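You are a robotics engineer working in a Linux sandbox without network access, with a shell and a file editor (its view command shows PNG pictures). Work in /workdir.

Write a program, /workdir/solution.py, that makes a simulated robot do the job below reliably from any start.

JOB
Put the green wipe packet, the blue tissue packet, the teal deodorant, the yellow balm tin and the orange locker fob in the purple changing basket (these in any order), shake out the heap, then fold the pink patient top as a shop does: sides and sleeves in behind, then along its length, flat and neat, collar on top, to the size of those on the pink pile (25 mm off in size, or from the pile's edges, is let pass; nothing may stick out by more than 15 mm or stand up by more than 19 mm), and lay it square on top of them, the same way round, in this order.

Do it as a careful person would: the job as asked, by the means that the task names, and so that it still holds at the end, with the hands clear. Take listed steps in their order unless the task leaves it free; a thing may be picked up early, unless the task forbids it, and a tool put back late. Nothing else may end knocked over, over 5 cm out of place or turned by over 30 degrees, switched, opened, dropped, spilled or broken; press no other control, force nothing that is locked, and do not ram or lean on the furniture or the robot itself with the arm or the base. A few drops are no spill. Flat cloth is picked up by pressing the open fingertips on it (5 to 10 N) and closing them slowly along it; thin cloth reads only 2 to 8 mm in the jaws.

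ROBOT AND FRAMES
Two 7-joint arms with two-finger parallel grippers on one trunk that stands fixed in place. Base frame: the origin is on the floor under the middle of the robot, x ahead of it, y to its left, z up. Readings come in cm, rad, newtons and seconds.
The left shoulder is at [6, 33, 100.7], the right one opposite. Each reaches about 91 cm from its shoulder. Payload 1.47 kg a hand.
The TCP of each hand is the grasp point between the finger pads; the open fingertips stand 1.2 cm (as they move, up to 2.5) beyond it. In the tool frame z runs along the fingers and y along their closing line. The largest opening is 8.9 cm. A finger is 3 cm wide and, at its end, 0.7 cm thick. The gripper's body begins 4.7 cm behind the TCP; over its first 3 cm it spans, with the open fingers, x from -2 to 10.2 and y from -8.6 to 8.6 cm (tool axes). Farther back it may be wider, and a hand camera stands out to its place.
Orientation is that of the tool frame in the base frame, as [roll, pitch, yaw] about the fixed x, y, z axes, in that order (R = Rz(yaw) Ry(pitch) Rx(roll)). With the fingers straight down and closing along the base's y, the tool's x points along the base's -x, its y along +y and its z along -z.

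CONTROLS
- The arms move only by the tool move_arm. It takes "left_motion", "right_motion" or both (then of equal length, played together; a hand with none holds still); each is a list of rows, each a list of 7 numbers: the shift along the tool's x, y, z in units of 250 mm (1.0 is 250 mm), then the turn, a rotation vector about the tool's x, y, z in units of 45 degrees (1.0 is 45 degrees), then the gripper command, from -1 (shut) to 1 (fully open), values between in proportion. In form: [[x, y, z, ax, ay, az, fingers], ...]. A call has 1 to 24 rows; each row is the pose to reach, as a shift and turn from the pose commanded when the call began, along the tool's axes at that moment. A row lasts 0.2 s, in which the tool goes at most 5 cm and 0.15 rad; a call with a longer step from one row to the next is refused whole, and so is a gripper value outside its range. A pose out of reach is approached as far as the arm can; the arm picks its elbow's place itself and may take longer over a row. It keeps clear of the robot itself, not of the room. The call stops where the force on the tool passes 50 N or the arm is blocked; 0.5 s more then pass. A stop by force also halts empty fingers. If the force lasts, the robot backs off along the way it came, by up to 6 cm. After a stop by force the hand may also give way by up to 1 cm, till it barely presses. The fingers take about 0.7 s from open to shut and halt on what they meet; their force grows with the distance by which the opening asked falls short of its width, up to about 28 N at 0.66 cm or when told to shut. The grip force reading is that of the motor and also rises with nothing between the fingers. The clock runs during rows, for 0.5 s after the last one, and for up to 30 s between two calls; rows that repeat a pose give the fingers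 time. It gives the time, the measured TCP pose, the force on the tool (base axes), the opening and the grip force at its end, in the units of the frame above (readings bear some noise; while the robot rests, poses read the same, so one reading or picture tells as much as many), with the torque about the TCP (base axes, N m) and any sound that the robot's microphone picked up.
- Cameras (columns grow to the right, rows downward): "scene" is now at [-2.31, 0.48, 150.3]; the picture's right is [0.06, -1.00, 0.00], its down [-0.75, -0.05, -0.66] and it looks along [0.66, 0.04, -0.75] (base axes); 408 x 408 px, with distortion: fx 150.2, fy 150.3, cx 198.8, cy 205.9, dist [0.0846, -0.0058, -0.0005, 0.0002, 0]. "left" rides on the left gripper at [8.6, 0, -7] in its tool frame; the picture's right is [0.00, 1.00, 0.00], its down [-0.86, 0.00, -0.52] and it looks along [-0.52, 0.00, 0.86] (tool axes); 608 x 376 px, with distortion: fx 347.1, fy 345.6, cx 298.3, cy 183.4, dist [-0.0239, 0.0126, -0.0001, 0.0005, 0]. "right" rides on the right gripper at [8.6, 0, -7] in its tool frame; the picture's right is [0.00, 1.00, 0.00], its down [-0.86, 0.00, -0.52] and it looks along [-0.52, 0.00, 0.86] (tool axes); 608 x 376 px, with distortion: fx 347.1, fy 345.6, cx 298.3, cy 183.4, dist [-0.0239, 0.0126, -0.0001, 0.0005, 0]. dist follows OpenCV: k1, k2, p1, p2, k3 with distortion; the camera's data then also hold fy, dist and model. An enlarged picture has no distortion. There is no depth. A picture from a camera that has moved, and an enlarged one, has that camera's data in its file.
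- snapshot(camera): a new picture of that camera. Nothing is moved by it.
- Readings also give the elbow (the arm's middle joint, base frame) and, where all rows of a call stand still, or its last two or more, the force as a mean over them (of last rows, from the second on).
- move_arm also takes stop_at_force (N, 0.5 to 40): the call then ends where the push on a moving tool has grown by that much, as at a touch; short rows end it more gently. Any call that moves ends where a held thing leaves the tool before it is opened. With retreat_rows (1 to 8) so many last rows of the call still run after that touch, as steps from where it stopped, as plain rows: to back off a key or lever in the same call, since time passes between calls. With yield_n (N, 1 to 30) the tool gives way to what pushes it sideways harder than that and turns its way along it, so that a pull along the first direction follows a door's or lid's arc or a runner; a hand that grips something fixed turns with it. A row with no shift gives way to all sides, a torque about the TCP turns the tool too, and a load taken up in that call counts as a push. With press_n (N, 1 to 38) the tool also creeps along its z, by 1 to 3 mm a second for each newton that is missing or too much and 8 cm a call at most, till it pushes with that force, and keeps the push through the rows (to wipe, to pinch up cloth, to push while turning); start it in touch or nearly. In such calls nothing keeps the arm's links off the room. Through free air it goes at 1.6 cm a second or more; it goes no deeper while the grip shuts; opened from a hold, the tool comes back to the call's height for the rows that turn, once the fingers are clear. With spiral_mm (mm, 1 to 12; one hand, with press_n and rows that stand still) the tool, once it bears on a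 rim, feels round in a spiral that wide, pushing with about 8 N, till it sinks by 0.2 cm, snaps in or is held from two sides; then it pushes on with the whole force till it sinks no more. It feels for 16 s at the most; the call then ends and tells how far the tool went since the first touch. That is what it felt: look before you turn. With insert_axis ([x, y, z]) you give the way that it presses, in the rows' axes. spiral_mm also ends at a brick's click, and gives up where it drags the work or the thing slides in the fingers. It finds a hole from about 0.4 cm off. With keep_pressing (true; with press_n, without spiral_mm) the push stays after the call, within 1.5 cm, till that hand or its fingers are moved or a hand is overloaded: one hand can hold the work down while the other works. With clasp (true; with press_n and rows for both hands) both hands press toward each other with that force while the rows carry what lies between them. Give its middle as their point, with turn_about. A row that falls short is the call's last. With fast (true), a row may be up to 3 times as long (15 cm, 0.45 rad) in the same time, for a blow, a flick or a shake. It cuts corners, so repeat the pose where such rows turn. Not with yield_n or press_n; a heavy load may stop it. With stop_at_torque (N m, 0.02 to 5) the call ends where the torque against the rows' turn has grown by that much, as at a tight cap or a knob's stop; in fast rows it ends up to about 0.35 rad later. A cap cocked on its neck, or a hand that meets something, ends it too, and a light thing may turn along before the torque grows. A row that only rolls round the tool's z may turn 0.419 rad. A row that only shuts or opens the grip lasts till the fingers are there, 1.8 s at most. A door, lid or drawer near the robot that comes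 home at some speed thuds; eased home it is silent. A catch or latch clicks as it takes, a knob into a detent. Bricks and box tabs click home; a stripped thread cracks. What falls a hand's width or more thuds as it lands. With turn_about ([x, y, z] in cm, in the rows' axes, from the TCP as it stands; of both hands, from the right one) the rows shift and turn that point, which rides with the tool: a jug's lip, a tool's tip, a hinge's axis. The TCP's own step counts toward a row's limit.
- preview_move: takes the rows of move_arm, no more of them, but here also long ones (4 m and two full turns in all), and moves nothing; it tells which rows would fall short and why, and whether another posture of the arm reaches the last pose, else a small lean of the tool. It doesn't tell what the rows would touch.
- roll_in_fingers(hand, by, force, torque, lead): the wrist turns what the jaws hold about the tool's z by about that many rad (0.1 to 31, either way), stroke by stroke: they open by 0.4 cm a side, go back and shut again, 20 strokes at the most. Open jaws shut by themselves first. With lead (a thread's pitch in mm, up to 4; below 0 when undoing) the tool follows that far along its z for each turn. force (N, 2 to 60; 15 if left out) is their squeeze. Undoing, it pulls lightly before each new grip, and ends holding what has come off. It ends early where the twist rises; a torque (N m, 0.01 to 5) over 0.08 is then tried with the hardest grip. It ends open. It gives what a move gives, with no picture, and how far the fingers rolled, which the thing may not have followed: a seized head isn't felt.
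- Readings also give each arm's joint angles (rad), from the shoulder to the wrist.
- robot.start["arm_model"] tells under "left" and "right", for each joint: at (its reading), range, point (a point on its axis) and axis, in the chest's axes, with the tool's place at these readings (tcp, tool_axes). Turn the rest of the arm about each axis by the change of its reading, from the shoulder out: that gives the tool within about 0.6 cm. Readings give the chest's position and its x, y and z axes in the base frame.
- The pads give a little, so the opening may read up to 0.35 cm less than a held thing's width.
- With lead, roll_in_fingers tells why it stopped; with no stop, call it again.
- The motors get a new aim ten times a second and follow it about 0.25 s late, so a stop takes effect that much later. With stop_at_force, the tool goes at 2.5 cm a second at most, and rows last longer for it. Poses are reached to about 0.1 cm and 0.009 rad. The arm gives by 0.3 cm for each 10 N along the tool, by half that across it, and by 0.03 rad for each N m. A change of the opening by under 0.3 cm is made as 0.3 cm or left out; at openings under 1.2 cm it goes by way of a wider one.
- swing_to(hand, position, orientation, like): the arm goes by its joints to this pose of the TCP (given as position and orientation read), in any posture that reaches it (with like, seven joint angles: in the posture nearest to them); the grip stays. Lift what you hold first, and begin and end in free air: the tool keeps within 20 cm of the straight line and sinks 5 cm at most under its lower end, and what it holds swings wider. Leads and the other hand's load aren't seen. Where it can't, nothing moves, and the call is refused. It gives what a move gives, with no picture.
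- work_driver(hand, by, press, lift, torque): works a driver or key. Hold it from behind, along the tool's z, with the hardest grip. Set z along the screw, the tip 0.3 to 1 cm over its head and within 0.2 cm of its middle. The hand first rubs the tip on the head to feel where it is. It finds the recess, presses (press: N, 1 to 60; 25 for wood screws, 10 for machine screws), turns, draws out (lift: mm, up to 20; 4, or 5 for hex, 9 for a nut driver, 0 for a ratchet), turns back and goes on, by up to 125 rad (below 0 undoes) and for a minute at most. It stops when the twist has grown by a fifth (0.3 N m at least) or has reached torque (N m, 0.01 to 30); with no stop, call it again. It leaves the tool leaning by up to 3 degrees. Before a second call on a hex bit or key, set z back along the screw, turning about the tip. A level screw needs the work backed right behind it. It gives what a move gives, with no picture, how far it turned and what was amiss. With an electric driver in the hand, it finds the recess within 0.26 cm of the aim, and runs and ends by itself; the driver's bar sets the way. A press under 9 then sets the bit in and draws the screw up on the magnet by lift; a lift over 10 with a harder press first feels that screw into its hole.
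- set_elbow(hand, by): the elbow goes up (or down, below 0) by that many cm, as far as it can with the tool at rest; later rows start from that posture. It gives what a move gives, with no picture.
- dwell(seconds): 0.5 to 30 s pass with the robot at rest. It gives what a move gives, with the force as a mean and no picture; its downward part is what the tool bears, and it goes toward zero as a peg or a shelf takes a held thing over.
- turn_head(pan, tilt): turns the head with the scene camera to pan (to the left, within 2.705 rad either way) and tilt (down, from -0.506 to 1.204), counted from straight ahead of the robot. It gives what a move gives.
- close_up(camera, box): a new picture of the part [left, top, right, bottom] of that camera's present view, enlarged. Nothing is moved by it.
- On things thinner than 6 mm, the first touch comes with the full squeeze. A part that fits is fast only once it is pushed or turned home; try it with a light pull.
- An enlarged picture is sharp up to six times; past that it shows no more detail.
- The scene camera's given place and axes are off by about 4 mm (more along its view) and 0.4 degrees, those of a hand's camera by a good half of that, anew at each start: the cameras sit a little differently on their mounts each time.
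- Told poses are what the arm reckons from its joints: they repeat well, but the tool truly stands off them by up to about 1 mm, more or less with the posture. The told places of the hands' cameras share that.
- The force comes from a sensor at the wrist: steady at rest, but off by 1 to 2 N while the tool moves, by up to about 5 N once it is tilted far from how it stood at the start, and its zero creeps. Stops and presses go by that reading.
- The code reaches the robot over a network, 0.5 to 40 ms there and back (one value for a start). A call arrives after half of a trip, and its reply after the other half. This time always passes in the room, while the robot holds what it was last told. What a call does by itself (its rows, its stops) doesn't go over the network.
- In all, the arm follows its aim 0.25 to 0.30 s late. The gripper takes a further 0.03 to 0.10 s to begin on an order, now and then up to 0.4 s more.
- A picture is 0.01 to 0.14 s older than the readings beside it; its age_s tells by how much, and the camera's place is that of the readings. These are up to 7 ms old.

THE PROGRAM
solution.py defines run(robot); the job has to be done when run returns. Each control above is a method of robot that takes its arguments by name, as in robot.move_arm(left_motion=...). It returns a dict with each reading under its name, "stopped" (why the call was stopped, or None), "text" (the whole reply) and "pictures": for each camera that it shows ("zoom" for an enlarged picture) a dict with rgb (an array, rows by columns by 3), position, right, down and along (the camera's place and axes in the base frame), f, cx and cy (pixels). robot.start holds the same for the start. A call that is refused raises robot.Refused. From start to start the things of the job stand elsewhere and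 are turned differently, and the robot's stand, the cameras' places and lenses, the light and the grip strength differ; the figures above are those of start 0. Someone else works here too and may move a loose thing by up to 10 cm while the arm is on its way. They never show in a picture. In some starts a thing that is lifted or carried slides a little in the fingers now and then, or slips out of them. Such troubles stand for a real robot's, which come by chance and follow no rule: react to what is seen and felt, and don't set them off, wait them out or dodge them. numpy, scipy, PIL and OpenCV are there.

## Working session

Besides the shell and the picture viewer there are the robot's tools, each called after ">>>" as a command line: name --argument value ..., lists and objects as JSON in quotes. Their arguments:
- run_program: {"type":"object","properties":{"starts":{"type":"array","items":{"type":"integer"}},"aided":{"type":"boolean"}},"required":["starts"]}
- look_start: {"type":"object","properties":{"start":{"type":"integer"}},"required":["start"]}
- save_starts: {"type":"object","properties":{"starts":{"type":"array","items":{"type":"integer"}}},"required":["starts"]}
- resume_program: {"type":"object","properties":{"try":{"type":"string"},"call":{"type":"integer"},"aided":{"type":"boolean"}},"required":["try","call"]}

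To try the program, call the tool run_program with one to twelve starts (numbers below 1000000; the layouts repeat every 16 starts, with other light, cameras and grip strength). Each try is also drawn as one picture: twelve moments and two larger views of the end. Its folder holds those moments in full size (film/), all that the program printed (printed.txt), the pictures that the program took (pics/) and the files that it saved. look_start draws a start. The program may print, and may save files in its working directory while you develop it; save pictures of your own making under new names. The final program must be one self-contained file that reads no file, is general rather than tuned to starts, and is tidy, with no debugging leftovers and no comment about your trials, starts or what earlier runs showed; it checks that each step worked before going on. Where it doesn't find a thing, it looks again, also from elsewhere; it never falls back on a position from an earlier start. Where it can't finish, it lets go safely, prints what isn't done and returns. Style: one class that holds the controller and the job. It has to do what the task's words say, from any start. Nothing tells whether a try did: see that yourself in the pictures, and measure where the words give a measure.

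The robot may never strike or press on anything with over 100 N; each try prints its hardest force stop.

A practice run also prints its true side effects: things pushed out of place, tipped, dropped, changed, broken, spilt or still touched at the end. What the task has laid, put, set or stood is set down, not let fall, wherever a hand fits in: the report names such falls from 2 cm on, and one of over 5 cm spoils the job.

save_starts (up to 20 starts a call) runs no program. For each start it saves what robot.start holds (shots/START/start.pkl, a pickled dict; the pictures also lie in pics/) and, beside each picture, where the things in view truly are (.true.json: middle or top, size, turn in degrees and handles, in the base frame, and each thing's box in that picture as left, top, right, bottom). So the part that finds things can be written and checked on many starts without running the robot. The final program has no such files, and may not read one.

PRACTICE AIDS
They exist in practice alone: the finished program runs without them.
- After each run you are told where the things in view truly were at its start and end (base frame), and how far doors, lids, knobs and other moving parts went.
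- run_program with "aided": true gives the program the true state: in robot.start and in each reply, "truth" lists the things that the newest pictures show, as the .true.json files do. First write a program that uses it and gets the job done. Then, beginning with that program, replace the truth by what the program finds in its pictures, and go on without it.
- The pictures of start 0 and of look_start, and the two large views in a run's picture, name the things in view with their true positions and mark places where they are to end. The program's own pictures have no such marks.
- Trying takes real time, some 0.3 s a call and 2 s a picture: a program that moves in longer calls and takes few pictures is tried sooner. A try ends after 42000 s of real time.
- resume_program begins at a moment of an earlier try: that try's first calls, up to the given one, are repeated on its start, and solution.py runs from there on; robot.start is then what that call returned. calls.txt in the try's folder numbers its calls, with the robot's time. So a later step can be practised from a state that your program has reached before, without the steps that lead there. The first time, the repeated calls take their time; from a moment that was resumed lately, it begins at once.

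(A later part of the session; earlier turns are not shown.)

```bash
cd /workdir; ls; ls src dev runs; wc -l src/* dev/*.py; cat src/constants.txt; cat src/p0.py
```

```text
__pycache__
dev
pics
runs
shots
solution.py
src
start0
dev:
base.py
build.py
chain.py
cloth1.py
cls.py
col.py
dbg.py
e1.py
e2.py
e3.py
e4.py
e5.py
e6.py
fake.py
idx.py
kin.py
last.sh
lay.py
lib0.py
mk.sh
mont.py
off.py
optfling.py
optfling2.py
optswing.py
tips.py
util.py
x1.py
x2.py
x3.py

runs:
002_start1
003_start0
004_start0
005_start0
006_start0
007_start0
009_start0
009_start16
009_start32
009_start48
010_start0
011_start0
011_start16
011_start32
011_start48
012_start100
012_start101
012_start102
012_start103
012_start104
012_start105
012_start106
012_start107
012_start108
012_start109
012_start110
012_start111
013_start0
013_start1
013_start11
013_start12
013_start14
013_start15
013_start2
013_start3
013_start4
013_start5
013_start8
013_start9
014_start14
014_start5
015_start14
015_start5
016_start200
016_start201
016_start202
016_start203
016_start204
016_start205
016_start206
016_start207
016_start208
016_start209
016_start210
016_start211

src:
constants.txt
p0.py
p1.py
p2.py
p3.py
p4.py
p5.py
     9 src/constants.txt
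   168 src/p0.py
   158 src/p1.py
    96 src/p2.py
   196 src/p3.py
   165 src/p4.py
    18 src/p5.py
   224 dev/base.py
     9 dev/build.py
    40 dev/chain.py
   109 dev/cloth1.py
    23 dev/cls.py
    30 dev/col.py
    26 dev/dbg.py
    19 dev/e1.py
    22 dev/e2.py
    18 dev/e3.py
    43 dev/e4.py
    20 dev/e5.py
    37 dev/e6.py
    56 dev/fake.py
    35 dev/idx.py
    37 dev/kin.py
    10 dev/lay.py
    61 dev/lib0.py
    10 dev/mont.py
    16 dev/off.py
    22 dev/optfling.py
    25 dev/optfling2.py
    24 dev/optswing.py
    18 dev/tips.py
    34 dev/util.py
    32 dev/x1.py
    69 dev/x2.py
    16 dev/x3.py
  1895 total

LENGTH, WIDTH = 36.0, 27.6  # of a folded top
FINGER = 2.5  # how far the shut fingertips stand beyond the grasp point
AHEAD, LEFT = np.array([1.0, 0.0]), np.array([0.0, 1.0])
# Rows of (x, z) that throw the top out ahead by its hem, and of (distance past the pile's near edge, height over
# the pile) that swing it out over the pile once it is folded.
FLING = [(62, 142), (74, 143), (62, 142), (53, 141), (52, 141), (53, 143), (65, 138), (76, 132), (75, 143), (80, 134),
         (83, 121), (81, 108), (72, 98), (63, 87)]
SWING = [(2, 38), (1, 38), (-11, 38), (-13, 37), (-2, 37), (10, 35), (16, 36), (15, 23), (14, 10)]
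"""Tidies five toiletries into a basket, shakes out a top, folds it and lays it on its pile.

Lengths are in cm, in the robot's base frame.
"""
import cv2
import numpy as np
from scipy.optimize import least_squares
from scipy.spatial.transform import Rotation

TABLE, TRAY, PILE_TOP = 74.0, 74.4, 78.3
UP = np.array([0.0, 0.0, 1.0])
SIDE = {"left": 1, "right": -1}
OTHER = {"left": "right", "right": "left"}
SHOULDER = {"left": np.array([6.0, 33.0, 100.7]), "right": np.array([6.0, -33.0, 100.7])}
WRIST = np.array([7.6, 0.0, 24.7])  # from the wrist to the grasp point, in the axes of an unrolled tool
PARK = {"left": (42, 58, 108), "right": (42, -52, 108)}
ELBOW_UP = [0, -0.3, 0, 2.2, 0, 0.8, 0]
WIDE = 8.9

# Colours: ranges of log(red / green) and log(blue / green), counted from those of the table.
COLOURS = {
    "teal": ((-3, -0.17), (-0.05, 0.33)),
    "green": ((-3, -0.15), (-3, -0.15)),
    "blue": ((-3, 0.1), (0.27, 3)),
    "yellow": ((0.1, 0.48), (-3, -0.35)),
    "orange": ((0.52, 3), (-3, -0.17)),
    "purple": ((0.25, 3), (0.48, 3)),
    "pink": ((0.33, 3), (-0.05, 0.42)),
}

# Name: its place in the basket, and the ways it can lie. Each gives the length (0 for an upright cylinder), width,
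# foot and top of the coloured part, and the height at which to grip.
ITEMS = {
    "teal deodorant": ((-4.0, 5.8), [(0, 3.0, 0, 1.9, 5.1), (3.8, 3.0, 0.8, 2.2, 2.85)]),
    "green wipe packet": ((2.9, -4.4), [(7.0, 4.2, 0, 2.0, 2.75), (7.0, 2.0, 0, 4.2, 3.5)]),
    "blue tissue packet": ((2.9, 4.4), [(6.9, 4.45, 0, 2.2, 2.75), (6.9, 2.2, 0, 4.5, 3.5)]),
    "yellow balm tin": ((-4.0, -5.4), [(0, 3.6, 1.3, 2.2, 2.85)]),
    "orange locker fob": ((-4.0, -0.2), [(4.4, 2.95, 0.3, 1.4, 2.85), (4.4, 1.6, 0.3, 2.8, 3.0)]),
}
#CONSTANTS


class Job:
    def __init__(self, robot):
        self.robot = robot
        self.reply = robot.start
        self.aim = {hand: self.pose(hand) for hand in SIDE}
        self.jaws = {hand: WIDE for hand in SIDE}
        self.table_tint = {}
        self.head_error = np.eye(3)
        self.scene = self.pile = self.basket = None
        self.fold = {}

    # ---- Moving

    def pose(self, hand):
        turn = Rotation.from_euler("xyz", self.reply[hand + "_orientation"]).as_matrix()
        return np.array(self.reply[hand + "_position"], float), turn

    def place(self, hand):
        return self.aim[hand][0]

    def opening(self, hand):
        return self.reply[hand + "_opening"]

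    def force(self, hand):
        return np.array(self.reply[hand + "_contact_force"], float)

    @staticmethod
    def way(heading):
        return np.array([np.cos(np.radians(heading)), np.sin(np.radians(heading)), 0.0])

    @staticmethod
    def tool(heading, lean):
        """Fingers down, leaning toward the heading and closing across it (degrees)."""
        return Rotation.from_euler("ZYZ", [heading, 180 - lean, 180], degrees=True).as_matrix()

    @staticmethod
    def bearing(hand, point):
        x, y = np.asarray(point[:2]) - SHOULDER[hand][:2]
        return np.degrees(np.arctan2(y, x))

    @staticmethod
    def lean(hand, point, least=0.0, limit=62.0):
        """How far the tool must lean away from its shoulder for the wrist to stay within the limit."""
        leans = np.radians(np.arange(least, 111))
        offset = np.asarray(point, float) - SHOULDER[hand]
        spans = np.hypot(np.hypot(*offset[:2]) - WRIST[0] * np.cos(leans) - WRIST[2] * np.sin(leans),
                         offset[2] - WRIST[0] * np.sin(leans) + WRIST[2] * np.cos(leans))
        return np.degrees(leans[np.argmin(np.maximum(spans, limit))])

    def outward(self, hand, point, least=0.0, limit=62.0, ridge=None):
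        """The tool leaning just enough to reach the point; with ridge, its pads lie along that compass direction."""
        turn = self.tool(self.bearing(hand, point), self.lean(hand, point, least, limit))
        if ridge is None:
            return turn
        across = np.cross(turn[:, 2], self.way(ridge))
        across /= np.linalg.norm(across)
        return np.c_[np.cross(across, turn[:, 2]), across, turn[:, 2]]

    def play(self, paths, **options):
        """Plays rows of (position, orientation, opening) for one hand or both; tells if they all ran."""
        count = max(map(len, paths.values()))
        paths = {hand: rows + rows[-1:] * (count - len(rows)) for hand, rows in paths.items()}
        for first in range(0, count, 24):
            motions = {}
            for hand, rows in paths.items():
                origin, axes = self.aim[hand]
                motions[hand + "_motion"] = [
                    [*axes.T @ (point - origin) / 25, *Rotation.from_matrix(axes.T @ turn).as_rotvec() / (np.pi / 4),
                     float(np.clip(2 * jaws / WIDE - 1, -1, 1))] for point, turn, jaws in rows[first:first + 24]]
            self.reply = self.robot.move_arm(**motions, **options)
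            there = not self.reply["stopped"]
            for hand, rows in paths.items():
                point, turn, self.jaws[hand] = rows[first:first + 24][-1]
                got = self.pose(hand)
                miss = max(np.linalg.norm(got[0] - point), 15 * Rotation.from_matrix(turn.T @ got[1]).magnitude())
                self.aim[hand] = got if self.reply["stopped"] or "press_n" in options else (point, turn)
                if miss > 1.5:
                    self.aim[hand], there = got, False
            if not there:
                return False
        return True

    def go(self, *legs, step=4.8, rest=0, **options):
        """Moves through legs, each {hand: (position, orientation or None, opening if it changes)}."""
        hands = {hand for leg in legs for hand in leg}
        paths = {hand: [(*self.aim[hand], self.jaws[hand])] for hand in hands}
        for leg in legs:
            moves = {}
            for hand in hands:
                start, axes, jaws = paths[hand][-1]
                point, turn, jaws = (*leg.get(hand, (start, None)), jaws)[:3]
                swing = np.zeros(3) if turn is None else Rotation.from_matrix(axes.T @ turn).as_rotvec()
                moves[hand] = start, np.array(point, float) - start, axes, swing, jaws
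            need = max(max(np.linalg.norm(m[1]) / step, np.linalg.norm(m[3]) * 33 / max(step, 4.8)) for m in moves.values())
            count = max(1, int(np.ceil(need)))
            for hand, (start, shift, axes, swing, jaws) in moves.items():
                paths[hand] += [(start + shift * part, axes @ Rotation.from_rotvec(swing * part).as_matrix(), jaws)
                                for part in np.arange(1, count + 1) / count]
        if step > 4.9:
            options["fast"] = True
        return self.play({hand: rows[1:] + rows[-1:] * rest for hand, rows in paths.items()}, **options)

    def at(self, hand, point, *jaws, **style):
        """A leg that takes one hand to the point."""
        point = np.array(point, float)
        return {hand: (point, self.outward(hand, point, **style), *jaws)}

    def shifted(self, shift, *hands):
        """A leg that shifts the hands without turning them."""
        return {hand: (self.place(hand) + shift, None) for hand in hands}

    def parked(self, hand):
        return self.at(hand, PARK[hand], WIDE, least=20)

    def grip(self, **openings):
        return self.play({hand: [(*self.aim[hand], jaws)] for hand, jaws in openings.items()})

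    def get_ready(self):
        for hand in SIDE:
            point, turn, _ = self.parked(hand)[hand]
            angles = Rotation.from_matrix(turn).as_euler("xyz")
            self.reply = self.robot.swing_to(hand=hand, position=point.tolist(), orientation=angles.tolist(), like=ELBOW_UP)
            self.aim[hand] = self.pose(hand)
        self.reply = self.robot.turn_head(pan=0.15, tilt=0.6)
        self.scene = self.snapshot("scene")
```

```bash
cd /workdir; cat src/p1.py
```

```text
    # ---- Seeing

    @staticmethod
    def project(picture, points):
        offset = np.asarray(points, float) - picture["position"]
        depth = np.maximum(offset @ picture["along"], 1e-3)
        x, y = np.clip(offset @ picture["right"] / depth, -3, 3), np.clip(offset @ picture["down"] / depth, -3, 3)
        k1, k2, p1, p2, k3 = picture["dist"]
        r2 = np.minimum(x * x + y * y, 5)
        scale = 1 + k1 * r2 + k2 * r2 ** 2 + k3 * r2 ** 3
        x, y = x * scale + 2 * p1 * x * y + p2 * (r2 + 2 * x * x), y * scale + p1 * (r2 + 2 * y * y) + 2 * p2 * x * y
        return np.stack([picture["f"] * x + picture["cx"], picture["fy"] * y + picture["cy"]], -1)

    @staticmethod
    def shadow(picture, points, height):
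        """Where the lines of sight through the points meet the given height."""
        offset = np.asarray(points, float) - picture["position"]
        return (picture["position"] + offset * (height - picture["position"][2]) / np.minimum(offset[..., 2:], -1e-3))[..., :2]

    def develop(self, raw, camera):
        picture = {key: np.array(raw[key], float) for key in ("position", "right", "down", "along", "f", "cx", "cy")}
        picture.update(camera=camera, fy=raw.get("fy") or raw["f"], dist=np.zeros(5) if raw.get("dist") is None else raw["dist"])
        if camera == "scene":
            for axis in ("right", "down", "along"):
                picture[axis] = self.head_error @ picture[axis]
        level = np.log(cv2.GaussianBlur(np.asarray(raw["rgb"], np.float32), (0, 0), 0.8) + 4)
        picture["tint"] = np.dstack([level[..., 0] - level[..., 1], level[..., 2] - level[..., 1], level[..., 1]])
        if camera not in self.table_tint:
            self.table_tint[camera] = 0
            tint = self.sample(picture, self.level_grid((50, 125), (-40, 65), TABLE, 1.0)).reshape(-1, 3)
            self.table_tint[camera] = np.median(tint[(tint[:, 0] < -0.1) & (abs(tint[:, 1]) < 0.2) & (tint[:, 2] > 4.4)], 0)
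        return picture

    def snapshot(self, camera):
        return self.develop(self.robot.snapshot(camera=camera)["pictures"][camera], camera)

    def zoom(self, points):
        """An enlarged picture from the head that takes in the points."""
        pixels = self.project(self.scene, np.reshape(points, (-1, 3)))
        size = self.scene["tint"].shape[0]
        half = min(np.ptp(pixels, axis=0).max() / 2 + 2, size / 2)
        middle = np.clip((pixels.min(0) + pixels.max(0)) / 2, half, size - half)
        box = [int(value) for value in (*middle - half, *middle + half)]
        return self.develop(self.robot.close_up(camera="scene", box=box)["pictures"]["zoom"], "scene")

    def sample(self, picture, points):
        """Redness, blueness and brightness at the points, each counted from the table's own."""
        pixels = self.project(picture, points).astype(np.float32)
        tint = cv2.remap(picture["tint"], pixels, None, cv2.INTER_LINEAR, borderValue=(np.nan,) * 3)
        return tint - self.table_tint[picture["camera"]]

    def shows(self, picture, grid, colour):
        """Where the picture shows the colour at the grid's points."""
        tint = self.sample(picture, grid)
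        mask = tint[..., 2] > -1.9
        for channel, (low, high) in enumerate(COLOURS[colour]):
            mask &= (tint[..., channel] > low) & (tint[..., channel] < high)
        return cv2.morphologyEx(mask.astype(np.uint8), cv2.MORPH_OPEN, np.ones((3, 3), np.uint8)) > 0

    @staticmethod
    def level_grid(xs, ys, height, pitch):
        x, y = np.meshgrid(np.arange(*xs, pitch), np.arange(*ys, pitch), indexing="ij")
        return np.dstack([x, y, np.full_like(x, height)])

    @staticmethod
    def patches(mask, least=1, bridge=1):
        """The connected parts of a mask, the largest first; gaps of up to bridge cells don't part them."""
        grown = cv2.dilate(mask.astype(np.uint8), np.ones((bridge, bridge), np.uint8))
        labels = cv2.connectedComponents(grown)[1] * mask
        areas = np.bincount(labels.ravel())[1:]
        return [labels == label + 1 for label in np.argsort(-areas)[:6] if areas[label] >= least]

    @staticmethod
    def turned(angle):
        return np.array([[np.cos(angle), -np.sin(angle)], [np.sin(angle), np.cos(angle)]])

    @staticmethod
    def rim(length, width, height, rounding=0.0):
        """Points round a level rectangle with rounded corners; without a length, round a circle."""
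        length, rounding = (length, rounding) if length else (width, width / 2)
        angles = (np.arange(24) + 0.5) * np.pi / 12
        ways = np.c_[np.cos(angles), np.sin(angles)]
        return np.c_[np.sign(ways) * [length / 2 - rounding, width / 2 - rounding] + ways * rounding, np.full(24, height)]

    def fit_solid(self, picture, spots, solid):
        """The place, turn and misfit of a solid whose outline, cast on the table, goes round the spots."""
        angles = np.arange(72) * np.pi / 36
        ways = np.array([np.cos(angles), np.sin(angles)])
        hull = cv2.convexHull(spots[:, :2].astype(np.float32))[:, 0]
        seen = (hull @ ways).max(0)

        def misfit(pose):
            points = np.c_[solid[:, :2] @ self.turned(pose[2]).T + pose[:2], solid[:, 2]]
            return (self.shadow(picture, points, TABLE) @ ways).max(0) - seen

        fits = [least_squares(misfit, [*hull.mean(0), angle], loss="soft_l1", f_scale=0.15, max_nfev=25) for angle in (-0.7, 0.02, 0.7, 1.5)]
        best = min(fits, key=lambda fit: fit.cost)
        return best.x[:2], (best.x[2] + np.pi / 2) % np.pi - np.pi / 2, np.abs(best.fun).mean()

    def find(self, picture, colour, solids, region, pitch):
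        """The best match in the region for one of the solids: (place, turn, misfit, which solid), or None."""
        grid = self.level_grid(*region, TABLE, pitch)
        least = min(np.prod(np.ptp(solid[:, :2], axis=0)) for solid in solids) / 6 / pitch ** 2
        fits = [(*self.fit_solid(picture, grid[patch], solid), which)
                for patch in self.patches(self.shows(picture, grid, colour), least, bridge=7)[:3]
                for which, solid in enumerate(solids)]
        return min(fits, key=lambda fit: fit[2] * (1 + fit[3]), default=None)

    def find_basket(self, picture):
        solid = np.vstack([self.rim(15, 20, TABLE + 5, 1.0), self.rim(13.4, 18.4, TABLE, 1.0)])
        return self.find(picture, "purple", [solid], ((44, 105), (20, 92)), 0.2)

    def find_pile(self, picture):
        solid = np.vstack([self.rim(LENGTH - 3.2, WIDTH, height, 0.8) - (1.4, 0, 0) for height in (PILE_TOP - 0.4, TRAY + 1)]
                          + [(LENGTH / 2 - 0.3, side * 7.5, PILE_TOP - 0.4) for side in (-1, 1)])
        return self.find(picture, "pink", [solid], ((44, 112), (-62, 12)), 0.2)

    def find_item(self, picture, name):
        solids = [np.vstack([self.rim(length, width, TRAY + height, 0.2) for height in (foot, top)])
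                  for length, width, foot, top, _ in ITEMS[name][1]]
        if "deodorant" in name:  # upright, its cap hides the half that is turned away
            solids[0] = solids[0][solids[0][:, 0] > 0]
        return self.find(picture, name.split()[0], solids, ((45, 100), (-20, 80)), 0.15)

    def on_pile(self, spots, margin=0.0):
        local = (spots - self.pile[0]) @ self.turned(self.pile[1])
        return (abs(local[..., 0]) < LENGTH / 2 + margin) & (abs(local[..., 1]) < WIDTH / 2 + margin)

    def cloth(self, picture, grid):
        """Where the picture shows the top at the grid's points, leaving out what lines up with the pile."""
        mask = self.shows(picture, grid, "pink")
        for height in (TRAY + 0.5, PILE_TOP):
            mask &= ~self.on_pile(self.shadow(picture, grid, height), 2.0)
        found = self.patches(mask, 200)
        if not found:
            raise RuntimeError("the top is not where it should be")
        return found[0]

    def find_collar(self, picture, grid, heading=0.0):
        """The lowest point of the front neckline's seam, the way to the shoulders, and how plainly the seam shows."""
        pitch = grid[1, 0, 0] - grid[0, 0, 0]
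        inside = cv2.erode(self.shows(picture, grid, "pink").astype(np.float32), np.ones((3, 3)))
        light = np.nan_to_num(self.sample(picture, grid)[..., 2]) * inside
        near, wide = (cv2.GaussianBlur(light, (0, 0), blur / pitch) / (cv2.GaussianBlur(inside, (0, 0), blur / pitch) + 1e-3)
                      for blur in (0.2, 0.8))
        dark = cv2.GaussianBlur(np.clip(wide - near, -0.03, 0.03) * inside, (0, 0), 0.2 / pitch) / 0.03
        across = np.linspace(-7.4, 7.4, 61)
        half, best = int(11 / pitch), (None, None, -1.0)
        for angle in heading + np.arange(-18, 19, 3):
            for depth in (0.8, 0.9, 1.0, 1.1):
                arc = np.c_[depth * (0.075 * across ** 2 + 0.0004 * across ** 4), across] @ self.turned(np.radians(angle)).T
                kernel = np.zeros((2 * half + 1,) * 2, np.float32)
                np.add.at(kernel, tuple((np.round(arc / pitch).astype(int) + half).T), 1 / len(arc))
                score = cv2.filter2D(dark, -1, kernel, borderType=cv2.BORDER_CONSTANT)
                if score.max() > best[2]:
                    best = grid[np.unravel_index(score.argmax(), score.shape)][:2], angle, score.max()
        return best
```

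```bash
cd /workdir; cat src/p2.py
```

```text
    def look_down(self, hand, spot, height, jaws=WIDE):
        """A picture from the hand's camera, held nearly straight over the spot."""
        way = np.radians(self.bearing(hand, spot))
        self.go(self.at(hand, (spot[0] - 5 * np.cos(way), spot[1] - 5 * np.sin(way), height), jaws, least=27))
        return self.snapshot(hand)

    def locate(self, hand, finder, guesses, height, misfit):
        """Looks down on one guess after another, and again on a poor match, until the finder is sure."""
        for guess in guesses:
            for _ in range(2):
                found = finder(self.look_down(hand, guess, height))
                print('locate', guess, found)  #D
                if found is None:
                    break
                if found[2] < misfit:
                    return found
                guess = found[0]
        return None

    def survey(self):
        """Finds the pile and the basket with the hands' cameras, and trues the head's camera up on them."""
        self.head_error = np.eye(3)
        seen = [self.find_pile(self.zoom(self.level_grid((46, 101), (-52, 4), TABLE, 9))),
                self.find_basket(self.zoom(self.level_grid((46, 86), (34, 80), TABLE, 13)))]
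        self.pile = self.locate("right", self.find_pile, [(seen[0] or [(72, -25)])[0], (72, -15), (72, -35)], 120, 0.9)
        self.go(self.parked("right"))
        self.basket = self.locate("left", self.find_basket, [(seen[1] or [(64, 55)])[0], (64, 45), (64, 65)], 100, 0.6)
        if self.pile is None or self.basket is None:
            raise LookupError("the pile or the basket is not to be seen")
        if all(seen):
            sights = [[np.append(found[0], TABLE + 3) - self.scene["position"] for found in pair]
                      for pair in ((self.pile, self.basket), seen)]
            error = Rotation.align_vectors(*sights)[0]
            print('head', seen, np.degrees(error.as_rotvec()).round(2).tolist())  #D
            if error.magnitude() < 0.03:
                self.head_error = error.as_matrix()

    # ---- The toiletries

    def in_basket(self, spot):
        return all(abs((spot - self.basket[0]) @ self.turned(self.basket[1])) < (7, 9.5))

    def pick(self, name, found):
        """Takes the item, looking again on the way down; gives its width and its height in the hand, or None."""
        for above in (11.5, 5.0):
            spot, angle, _, which = found
            length, width, _, _, height = ITEMS[name][1][which]
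            turn = self.tool(np.degrees(angle) if length else 0, 8)
            self.go({"left": ((*spot, TRAY + height + above), turn, WIDE if above > 6 else width + 1.7)})
            again = self.find_item(self.snapshot("left"), name)
            print('pick', name, found, again)  #D
            if again is None or np.linalg.norm(again[0] - spot) > (2.5 if above > 6 else 1.0):
                self.go(self.shifted((13 - above) * UP, "left"))
                return None
            if above > 6:
                found = again
        down = self.go({"left": ((*spot, TRAY + height), turn)}, stop_at_force=8)
        if down:
            self.grip(left=width - 0.45)
        if down and abs(self.opening("left") - width) < 0.41:
            return width, height
        self.grip(left=width + 1.7)
        self.go(self.shifted(12 * UP, "left"))
        return None

    def set_down(self, name, width, height):
        """Carries the held item over the basket and lowers it to the floor of its slot."""
        def over_slot(lift):
            slot = self.basket[0] + self.turned(self.basket[1]) @ ITEMS[name][0]
            return {"left": ((*slot, TRAY + height + lift), self.tool(np.degrees(self.basket[1]), 8))}

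        if not self.go(self.shifted(8 * UP, "left"), over_slot(8)):
            return False
        return self.go(over_slot(1.5)) and self.lower(over_slot(-0.6), width)

    def lower(self, leg, width):
        self.go(leg, stop_at_force=3)
        held = self.opening("left") > width - 0.41
        self.grip(left=width + 0.9)
        return held

    def stow(self, name):
        for _ in range(6):
            found = self.locate("left", lambda picture: self.find_item(picture, name),
                                [(65, 24), (58, 42), (58, 2), (74, 22), (70, 50)], 101, 0.7)
            if found is None:
                return False
            held = self.pick(name, found)
            if held is None:
                continue
            done = self.set_down(name, *held)
            self.go({"left": ((*self.place("left")[:2], 89), None)})
            if done:
                return True
        return False
```

```bash
cd /workdir; cat src/p3.py
```

```text
    # ---- Handling cloth

    def tip(self, hand):
        point, turn = self.aim[hand]
        return point + FINGER * turn[:, 2]

    def span(self):
        return np.linalg.norm(self.tip("left") - self.tip("right"))

    def holds(self, hand):
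        return self.jaws[hand] == 0 and self.opening(hand) > 0.08

    def check(self, *hands):
        if not all(map(self.holds, hands)):
            raise RuntimeError("the top is not in the fingers")

    def tray_edge(self, x):
        """How far to the left the pile's tray comes, that far ahead."""
        middle, angle = self.pile[:2]
        return middle[1] + 15.5 / np.cos(angle) + (x - middle[0]) * np.tan(angle)

    def pinch(self, hand, spot, turn, floor=TABLE, width=6.0):
        """Presses the open fingertips on the cloth at the spot and closes them along it."""
        slope = turn[2, 0]
        point = np.append(spot[:2], floor + 0.9) - 2.3 * turn[:, 2] + 1.5 * np.clip(4 * slope, -1, 1) * turn[:, 0]
        if self.go({hand: (point + 9 * UP, turn, width)}, {hand: (point, turn)}):
            closing = [width] * 3 + list(np.arange(width - 0.75, 0, -0.75)) + [0.0] * 3
            self.play({hand: [(point, turn, jaws) for jaws in closing]}, press_n=7, insert_axis=(-turn[2]).tolist())
            self.go(self.shifted(1.5 * UP, hand))
        print('pinch', hand, spot, self.opening(hand))  #D
        return self.holds(hand)

    def let_go(self, *hands, jaws=3.5, back=7.0):
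        self.grip(**{hand: jaws for hand in hands})
        self.go({hand: (self.place(hand) - back * self.aim[hand][1][:, 2] + 2 * UP, None) for hand in hands})

    def aside(self, hand):
        """A leg that takes an empty hand out of the head's view, ready to come back."""
        return self.at(hand, (50, 48 * SIDE[hand], 102), 6.0, least=10)

    def pinch_tip(self, hand, way, near, within):
        """Pinches the part of the cloth that sticks out farthest along the way, near where it is expected."""
        grid = self.level_grid((max(near[0] - 24, 49), near[0] + 24), (near[1] - 28, near[1] + 28), TABLE + 0.5, 0.25)
        for depth in (4.0, 6.0, 8.0):
            spots = grid[self.cloth(self.zoom(grid[::19, ::19]), grid)][:, :2]
            reach = spots @ way - 3 * np.maximum(np.linalg.norm(spots - near, axis=1) - within, 0)
            end = spots[reach > reach.max() - 0.6].mean(0)
            spot = spots[np.linalg.norm(spots - end, axis=1) < depth].mean(0)
            print('tip', near, end, spot)  #D
            if self.pinch(hand, spot, self.outward(hand, (*spot, TABLE + 3), least=10, limit=61)):
                return
            self.let_go(hand)
            self.go(self.aside(hand))
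        raise RuntimeError("the top could not be pinched")

    def shake(self, *hands, rest=7):
        lifts = [-7, 0] * 3 + [0] * rest
        self.play({hand: [(self.place(hand) + lift * UP, self.aim[hand][1], 0.0) for lift in lifts] for hand in hands}, fast=True)
        self.check(*hands)

    def hanging(self, *hands):
        """How far the cloth hangs below the fingertips, from right to left: (y, depth)."""
        tips = np.array([self.tip(hand) for hand in hands])
        x, _, z = tips.mean(0)
        y, drop = np.meshgrid(np.arange(tips[:, 1].min() - 20, tips[:, 1].max() + 20, 0.5), np.arange(0, z - TABLE + 4, 0.5), indexing="ij")
        grid = np.dstack([np.full_like(y, x), y, z - drop])
        return y[:, 0], (self.cloth(self.zoom(grid[::10, ::10]), grid) * drop).max(1)

    def outline(self):
        """How far the cloth hangs at 21 even steps from the right hand to the left."""
        depths = np.interp(np.linspace(self.tip("right")[1], self.tip("left")[1], 21), *self.hanging(*SIDE))
        print('outline', round(self.span(), 1), depths.round().astype(int))  #D
        return depths

    def apart(self, span, x, y, z, least=30):
        """A leg that holds the hands side by side."""
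        return {hand: self.at(hand, (x, y + side * span / 2, z), least=least)[hand] for hand, side in SIDE.items()}

    def stretch(self, most, step=1.2):
        """Parts the hands, which stand side by side, until the cloth between them is taut."""
        slack = self.force("right")[1] - self.force("left")[1]
        while self.span() < most:
            self.go({hand: (self.place(hand) + (0, step * side, 0), None) for hand, side in SIDE.items()})
            self.check(*SIDE)
            pull = (self.force("right")[1] - self.force("left")[1] - slack) / 2
            print('stretch', round(self.span(), 1), round(pull, 1))  #D
            if pull > 1.1:
                back = min(pull - 0.8, 2.0) / 3
                self.go({hand: (self.place(hand) - (0, back * side, 0), None) for hand, side in SIDE.items()})
                return

    # ---- Shaking the heap out

    def hang(self, hand):
        """Lifts the top by one hand, the other letting go, shakes it and gives its length."""
        other, side = OTHER[hand], SIDE[hand]
        y = 12 if hand == "right" else self.tray_edge(70) + 15
        if self.holds(other):
            self.go({**self.at(hand, (70, y + 8 * side, 118), least=30), **self.at(other, (74, y - 22 * side, 108), least=30)})
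            self.grip(**{other: WIDE})
        else:
            self.go(self.at(hand, (70, y, 110), least=30))
        self.go({**self.at(hand, (63, y, 149)), **self.parked(other)})
        self.shake(hand)
        length = self.hanging(hand)[1].max()
        print('length', hand, length)  #D
        return length

    def hand_over(self, hand, length):
        """Trails the lowest tip on the table and pinches it with the other hand."""
        way = self.way(37 if hand == "left" else -45)
        start = np.array([66.5, self.place(hand)[1], min(TABLE + length + 2, 149)])
        self.go(self.at(hand, start, limit=63), self.at(hand, start + 21 * way - 17 * UP, limit=63), step=3.5)
        self.check(hand)
        self.pinch_tip(OTHER[hand], -way[:2], (start + 3 * way)[:2], 14)

    def take_diagonal(self):
        """Passes the top from hand to hand by its lowest tip until they hold two far ends; gives their distance."""
        hand = next((hand for hand in SIDE if self.holds(hand)), None)
        if hand is None:
            hand = "left"
            self.go({**self.parked("left"), **self.parked("right")})
            self.pinch_tip(hand, np.array([-0.8, 0.6]), np.array([76.0, 12.0]), 18)
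        for passes in range(6):
            length = self.hang(hand)
            self.hand_over(hand, length)
            hand = OTHER[hand]
            if passes and length > 58:
                return length
        raise RuntimeError("the top does not hang out to its length")

    def hold_up(self, span):
        """Holds the top up taut between the hands, shakes it and gives its outline."""
        y = self.tray_edge(60) + 27
        self.go(self.apart(min(span, 36), 72, y, 112), self.apart(span, 62, y, 142))
        self.stretch(82)
        self.shake(*SIDE)
        return self.outline()

    @staticmethod
    def hem_hand(span, depths):
        """The hand that has a corner of the hem, told by the outline of what hangs between the hands."""
        if span < 57:  # held by one side, the other sleeve hangs lowest
            return "left" if depths.argmax() < 10 else "right"
        left, right = (np.max(part[:-1] - part[1:]) - part[-2:].mean() for part in (depths[11:20], depths[9:0:-1]))
        return "left" if left > right else "right"

    def take_next_corner(self, depths):
        """Keeps the hem's corner, and moves the other hand to the tip that hangs lowest on that corner's side."""
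        span = self.span()
        keeper = self.hem_hand(span, depths)
        mover, side = OTHER[keeper], SIDE[keeper]
        inward = np.linspace(0, span, 21)[::-side]
        best = np.argmax(depths - 0.8 * inward)
        target = np.array([70, self.tray_edge(70) + 13 if keeper == "right" else max(self.tray_edge(70) + 9, 6)])
        y, z = target[1] + side * inward[best], TABLE + depths[best] + 3
        print('next corner', keeper, inward[best], depths[best], target)  #D
        stations = [((64, y, z), (74, y - side * (span - 1.5), z + 2)),
                    ((82, y, max(z - 17, 89)), (86, y - side * (span - 3), max(z - 14, 92))),
                    ((84, target[1] + 24 * side, 90), (87, y - side * (span - 18), 86))]
        self.go(*[{**self.at(keeper, kept, least=30), **self.at(mover, moved, least=30)} for kept, moved in stations], step=3.5)
        self.let_go(mover)
        self.go(self.aside(mover))
        self.check(keeper)
        self.pinch_tip(mover, self.way(180 - 40 * side)[:2], target, 13)

    def take_hem(self):
        """Gets the top to hang open by the two corners of its hem."""
        span = min(self.take_diagonal() - 8, 58)
        for _ in range(4):
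            depths = self.hold_up(span)
            if self.span() < 50 and depths[4:17].min() > 47:
                return
            if self.span() < 57 and depths[4:17].min() < 32:
                break
            self.take_next_corner(depths)
            span = 36
        raise RuntimeError("the hem's corners were not found")

    def lay_out(self):
        """Throws the top out flat on the table, neck ahead, and draws its hem to the near edge."""
        span = self.place("left")[1] - self.place("right")[1] - 0.5
        grid = self.level_grid((54, 128), (self.tray_edge(60) - 14, self.tray_edge(60) + 60), TABLE + 0.5, 0.4)
        for _ in range(3):
            legs = [self.apart(span, x, self.tray_edge(60) + 25, z, least=np.interp(z, (88, 120), (40, 70))) for x, z in FLING]
            self.go(legs[0], rest=3)
            self.play({hand: [(*leg[hand], 0.0) for leg in legs[1:]] for hand in SIDE}, fast=True)
            self.go(self.apart(span, 52, self.tray_edge(56) + 6.5 + WIDTH / 2, 82, least=20), step=3)
            self.check(*SIDE)
            spots = grid[self.cloth(self.zoom(grid[::20, ::20]), grid)]
            neck = np.percentile(spots[abs(spots[:, 1] - np.median(spots[:, 1])) < 12, 0], 99.5)
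            print('laid out', neck, len(spots) * 0.16)  #D
            if neck > 102:
                return
        raise RuntimeError("the top does not lie flat")
```

```bash
cd /workdir; cat src/p4.py; cat src/p5.py; cat dev/build.py dev/dbg.py dev/x3.py
```

```text
    # ---- Folding

    def look_at_cloth(self, hand, spot, height=102):
        """A picture from above the spot, a grid on the table round it, and the grid's points that the top covers."""
        picture = self.look_down(hand, spot, height)
        grid = self.level_grid((spot[0] - 22, spot[0] + 22), (spot[1] - 30, spot[1] + 30), TABLE + 0.5, 0.2)
        return picture, grid, grid[self.cloth(picture, grid)][:, :2]

    @staticmethod
    def edge(spots, origin, way):
        """Where a line from the origin along the way leaves the cloth."""
        offset = spots - origin
        reach = (offset @ way)[abs(offset @ [-way[1], way[0]]) < 1.0]
        if len(reach) < 50:
            raise RuntimeError("the top's edge is not where it should be")
        return origin + way * np.percentile(reach, 99.5)

    def pinch_line(self, hand, spot, heading, lean, inward, floor=TABLE):
        """Pinches up a ridge along the heading, trying again a little farther in."""
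        for attempt in range(3):
            if self.pinch(hand, spot + attempt * inward, self.tool(heading, lean), floor):
                return
            self.let_go(hand)
        raise RuntimeError("the top could not be pinched")

    def line(self, x, y, z, heading, least=0.0):
        """A leg that brings the middle of the fold between the fingertips there, the fold along the heading."""
        leg = {}
        for hand, along in self.fold.items():
            point = np.array([x, y, z]) + along * self.way(heading)
            turn = self.outward(hand, point + 2 * UP, least, 63, ridge=heading)
            leg[hand] = point - FINGER * turn[:, 2], turn
        return leg

    def note_fold(self, front):
        self.fold = {front: self.span() / 2, OTHER[front]: -self.span() / 2}

    def take_side(self):
        """Takes the fold of the right side at the hem and the shoulder; tells if the top lies face up."""
        y = (self.tip("left")[1] + self.tip("right")[1] - WIDTH) / 2
        self.let_go("right")
        self.go(self.shifted((0, -4, -2), "left"))
        spots = self.look_at_cloth("right", (58, y + 3), 96)[2]
        hem = self.edge(spots, np.array([60, y]), -AHEAD)
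        self.pinch_line("right", np.array([max(hem[0] + 3, 51), y]), 0, 0, 1.5 * AHEAD)
        shift = np.array([28 - self.place("right")[0], 8, 0])
        self.go(self.shifted(4 * UP, "right"),
                {"right": (self.place("right") + shift + 6 * UP, None), "left": (self.place("left") + shift, self.tool(20, -25))}, step=3)
        self.check("right")
        self.let_go("left")
        self.go(self.at("left", (42, 40, 102), least=5))
        y = self.tip("right")[1] + WIDTH / 2
        picture, grid, spots = self.look_at_cloth("left", (78, y - 2))
        collar, heading, score = self.find_collar(picture, grid)
        face_up = score > 0.6
        middle = spots[abs(spots[:, 1] - y + 2) < 14]
        y = collar[1] + 4 * np.sin(np.radians(heading)) if face_up else middle[middle[:, 0] > middle[:, 0].max() - 2.5, 1].mean()
        shoulder = self.edge(spots, np.array([70, y - WIDTH / 2]), AHEAD)
        print('collar', collar, heading, score, y, shoulder)  #D
        self.pinch_line("left", shoulder - 2.2 * AHEAD, 0, max(self.lean("left", (*shoulder, 77), 15, 61), 15) + 3, -1.5 * AHEAD)
        return face_up

    def turn_side(self, y):
        """Lifts the top by the fold of its side and turns that to lie from right to left, the shoulder left."""
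        self.note_fold("left")
        start = (self.tip("left") + self.tip("right")) / 2
        legs = []
        for heading, z in ((0, 90), (15, 106), (35, 118), (60, 123), (90, 124)):
            part = heading / 90
            legs.append(self.line(start[0] + (72 - start[0]) * part ** 2, start[1] + (y - start[1]) * part, z, heading, 30 * part))
        self.go(*legs)
        self.hang_side()

    def hang_side(self):
        self.check(*SIDE)
        self.stretch(60, 0.7)
        self.note_fold("left")
        self.shake(*SIDE)
        self.outline()

    def turn_over(self):
        """Lays the top down toward the robot, which turns it face up, and takes the fold of its other side."""
        y = self.tray_edge(70) - 9 + self.fold["left"]
        self.go(self.line(84, y, 122, 90), self.line(85, y, 112, 90), self.line(43, y, 80, 90), step=3.5)
        self.check(*SIDE)
        near = {hand: self.tip(hand)[:2] for hand in SIDE}
        self.let_go("left")
        spots = self.look_at_cloth("left", near["left"] + (24, -6))[2]
        shoulder = self.edge(spots, near["left"] + (WIDTH - 2.5, -10), LEFT) - 2.5 * LEFT
        print('turn over', near, shoulder)  #D
        self.pinch_line("left", shoulder, 90, 0, -1.5 * LEFT)
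        self.let_go("right")
        self.go(self.shifted(8 * UP, "right"))
        self.pinch_line("right", shoulder + near["right"] - near["left"], 90, 0, 1.5 * LEFT, PILE_TOP)
        self.note_fold("left")
        self.go(self.line(70, y + 2, 92, 90), self.line(72, y + 4, 124, 90))
        self.hang_side()

    def fold_sides(self):
        """Lays the hanging top down so that both sides and sleeves end under it; gives where its length is to be folded."""
        crease = max(self.tray_edge(56), self.tray_edge(76)) + 4.5
        y = crease + LENGTH - 5 - self.fold["left"]
        low = TABLE + 23
        self.go(self.line(76, y, 124, 90), self.line(74, y, low + 21, 90), self.line(46, y, low, 90, 10),
                self.line(57, y, low + 0.5, 90, 10), self.line(62, y, low + 1, 90, 10), step=3.5)
        self.zoom([(44, y - 34, TABLE), (84, y + 34, low)])  #D
        ends = self.line(79, y, TABLE + 1.7, 90, 10)
        ends["right"] = ends["right"][0] + (PILE_TOP - TABLE) * UP, ends["right"][1]
        self.go(ends, step=3)
        self.check(*SIDE)
        self.zoom([(44, y - 34, TABLE), (90, y + 34, TABLE)])  #D
        self.let_go(*SIDE, jaws=3.0, back=9)
        return crease

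    def take_crease(self, crease):
        """Pinches both edges of the strip where it is to be folded, and lifts it there."""
        self.go(self.aside("right"))
        picture, grid, spots = self.look_at_cloth("left", (68, crease + 18), 108)
        self.zoom([(44, crease - 30, TABLE), (90, crease + 42, TABLE)])  #D
        end = np.percentile(spots[:, 1], 99.8)
        edges = [[self.edge(spots, np.array([68, y]), way)[0] for way in (-AHEAD, AHEAD)] for y in np.arange(end - 30, end - 8, 5)]
        near, far = np.median(edges, 0)
        print('strip', end, np.array(edges).T, self.find_collar(picture, grid, 90))  #D
        crease = end - LENGTH - 0.3
        self.go(self.at("left", (46, 25, 100), least=10))
        self.pinch_line("right", np.array([far - 3.0, crease]), 0, 25, -1.0 * AHEAD)
        self.pinch_line("left", np.array([near + 2.0, crease]), 0, 25, 1.0 * AHEAD)
        self.note_fold("right")
        x = (self.tip("left")[0] + self.tip("right")[0]) / 2
        self.go(self.shifted(10 * UP, *SIDE), self.line(x - 2, crease, 99, -20, 30), self.line(x - 5, crease - 2, 114, -55, 35))
        self.check(*SIDE)

    def over_pile(self, ahead, height):
        """A leg that holds the crease square to the pile, that far past its near edge and that high over it."""
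        middle, angle = self.pile[:2]
        return self.line(*middle + self.turned(angle) @ (ahead - LENGTH / 2, 0), PILE_TOP + height, np.degrees(angle) - 90, 35)

    def lay_on_pile(self):
        self.go(self.over_pile(*SWING[0]), rest=6)
        self.outline()  #D
        legs = [self.over_pile(*row) for row in SWING[1:]]
        self.play({hand: [(*leg[hand], 0.0) for leg in legs] for hand in SIDE}, fast=True)
        self.zoom([(*self.pile[0] - 26, TABLE), (*self.pile[0] + 26, TABLE)])  #D
        self.go(self.over_pile(2.5, 1.8), step=2.5)
        self.check(*SIDE)
        self.zoom([(*self.pile[0] - 26, TABLE), (*self.pile[0] + 26, TABLE)])  #D
        self.let_go(*SIDE, jaws=2.5)
        self.go(self.shifted(12 * UP, *SIDE), {hand: self.parked(hand)[hand] for hand in SIDE})
        self.zoom([(*self.pile[0] - 26, TABLE), (*self.pile[0] + 26, TABLE)])  #D
        self.look_down("right", self.pile[0], 116)
        self.go(self.parked("right"))

    def fold_top(self):
        self.take_hem()
        self.lay_out()
        self.fold_laid()

    def fold_laid(self):
        face_up = self.take_side()
        self.turn_side(self.tray_edge(70) + 14)
        if not face_up:
            self.turn_over()
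        self.take_crease(self.fold_sides())
        self.lay_on_pile()

    # ---- The job

    def work(self):
        self.get_ready()
        self.survey()
        for name in ITEMS:
            if not self.stow(name):
                print(f"Not done: the {name} is not in the basket.")
        self.go(self.parked("left"))
        for _ in range(3):
            try:
                return self.fold_top()
            except RuntimeError as trouble:
                print(f"Starting over: {trouble}.")


def run(robot):
    Job(robot).work()
#!/usr/bin/env python3
# usage: build.py [--final] [extra dev files...]   joins src/p*.py into solution.py
import sys, glob, re, py_compile
args = sys.argv[1:]; final = '--final' in args; args = [a for a in args if a != '--final']
parts = [open(f).read() for f in sorted(glob.glob('/workdir/src/p*.py'))]
text = ''.join(parts).replace('#CONSTANTS\n', open('/workdir/src/constants.txt').read())
if final: text = ''.join(l for l in text.splitlines(True) if not l.rstrip().endswith('#D'))
for a in args: text += '\n' + open('/workdir/dev/' + a).read()
open('/workdir/solution.py', 'w').write(text); py_compile.compile('/workdir/solution.py', doraise=True); print(len(text.splitlines()), 'lines')

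import time
_log = open('log.txt', 'w')
def print(*a):
    _log.write(' '.join(map(str, a))+'\n'); _log.flush()
np.set_printoptions(precision=1, suppress=True, linewidth=250)
class Spy:
    def __init__(s, robot):
        s._r = robot; s.start = robot.start; s.Refused = robot.Refused; s.n = 0; s.truth = {}; s.t0 = time.time(); s.t = 0
    def __getattr__(s, name):
        f = getattr(s._r, name)
        def call(**kw):
            r = f(**kw); s.n += 1; msg = ''
            for t in r.get('truth') or []:
                if t['name'] != 'folded pink top' or t['centre'][2] > 76.5: s.truth[t['name']] = t
                if t['name'] == 'pink patient top': msg += ' TRUTH '+str({k: v for k, v in t.items() if k in ('own_corners', 'neck', 'top_z', 'lies_open', 'corners')})
            if 'time' in r:
                rows = max(len(kw.get(h+'_motion', [])) for h in ('left', 'right'))
                msg += f" t {r['time']} late {r['time']-s.t-rows*0.2-0.5:.1f}"; s.t = r['time']
                for h in ('left', 'right'):
                    if h+'_motion' in kw or kw.get('hand') == h:
                        msg += f" | {h[0]} {np.array(r[h+'_position'])} F {np.array(r[h+'_contact_force'])} o {r[h+'_opening']} j {np.array(r[h+'_joint angles'])}"
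                msg += ' '+' '.join(l for l in r['text'].split('\n') if not l.startswith(('time', 'left_', 'right_', 'chest', 'head', 'left joints', 'right joints')))[:260]
            print(f'#{s.n} {time.time()-s.t0:.0f}s {name}{msg}')
            return r
        return call
class Late(Exception): pass
def run(robot):
    robot = Spy(robot); j = Job(robot); play = j.play
    def limited(paths, **kw):
        if robot.t > 520: raise Late()
        return play(paths, **kw)
    j.play = limited
    for name in ('hang', 'hand_over', 'hold_up', 'take_next_corner', 'lay_out', 'take_side', 'turn_side', 'turn_over', 'fold_sides', 'take_crease', 'lay_on_pile'):
        def wrap(f, name=name):
            def g(*a):
                print('==', name, 'after call', robot.n, 't', robot.t, 'STATE', repr(dict(pile=(j.pile[0].tolist(), float(j.pile[1])), basket=(j.basket[0].tolist(), float(j.basket[1])), jaws=j.jaws, fold={h: float(v) for h, v in j.fold.items()}, head=Rotation.from_matrix(j.head_error).as_rotvec().tolist())))
                return f(*a)
            return g
        setattr(j, name, wrap(getattr(j, name)))
    try: j.work()
    except Late: print('LATE')
```

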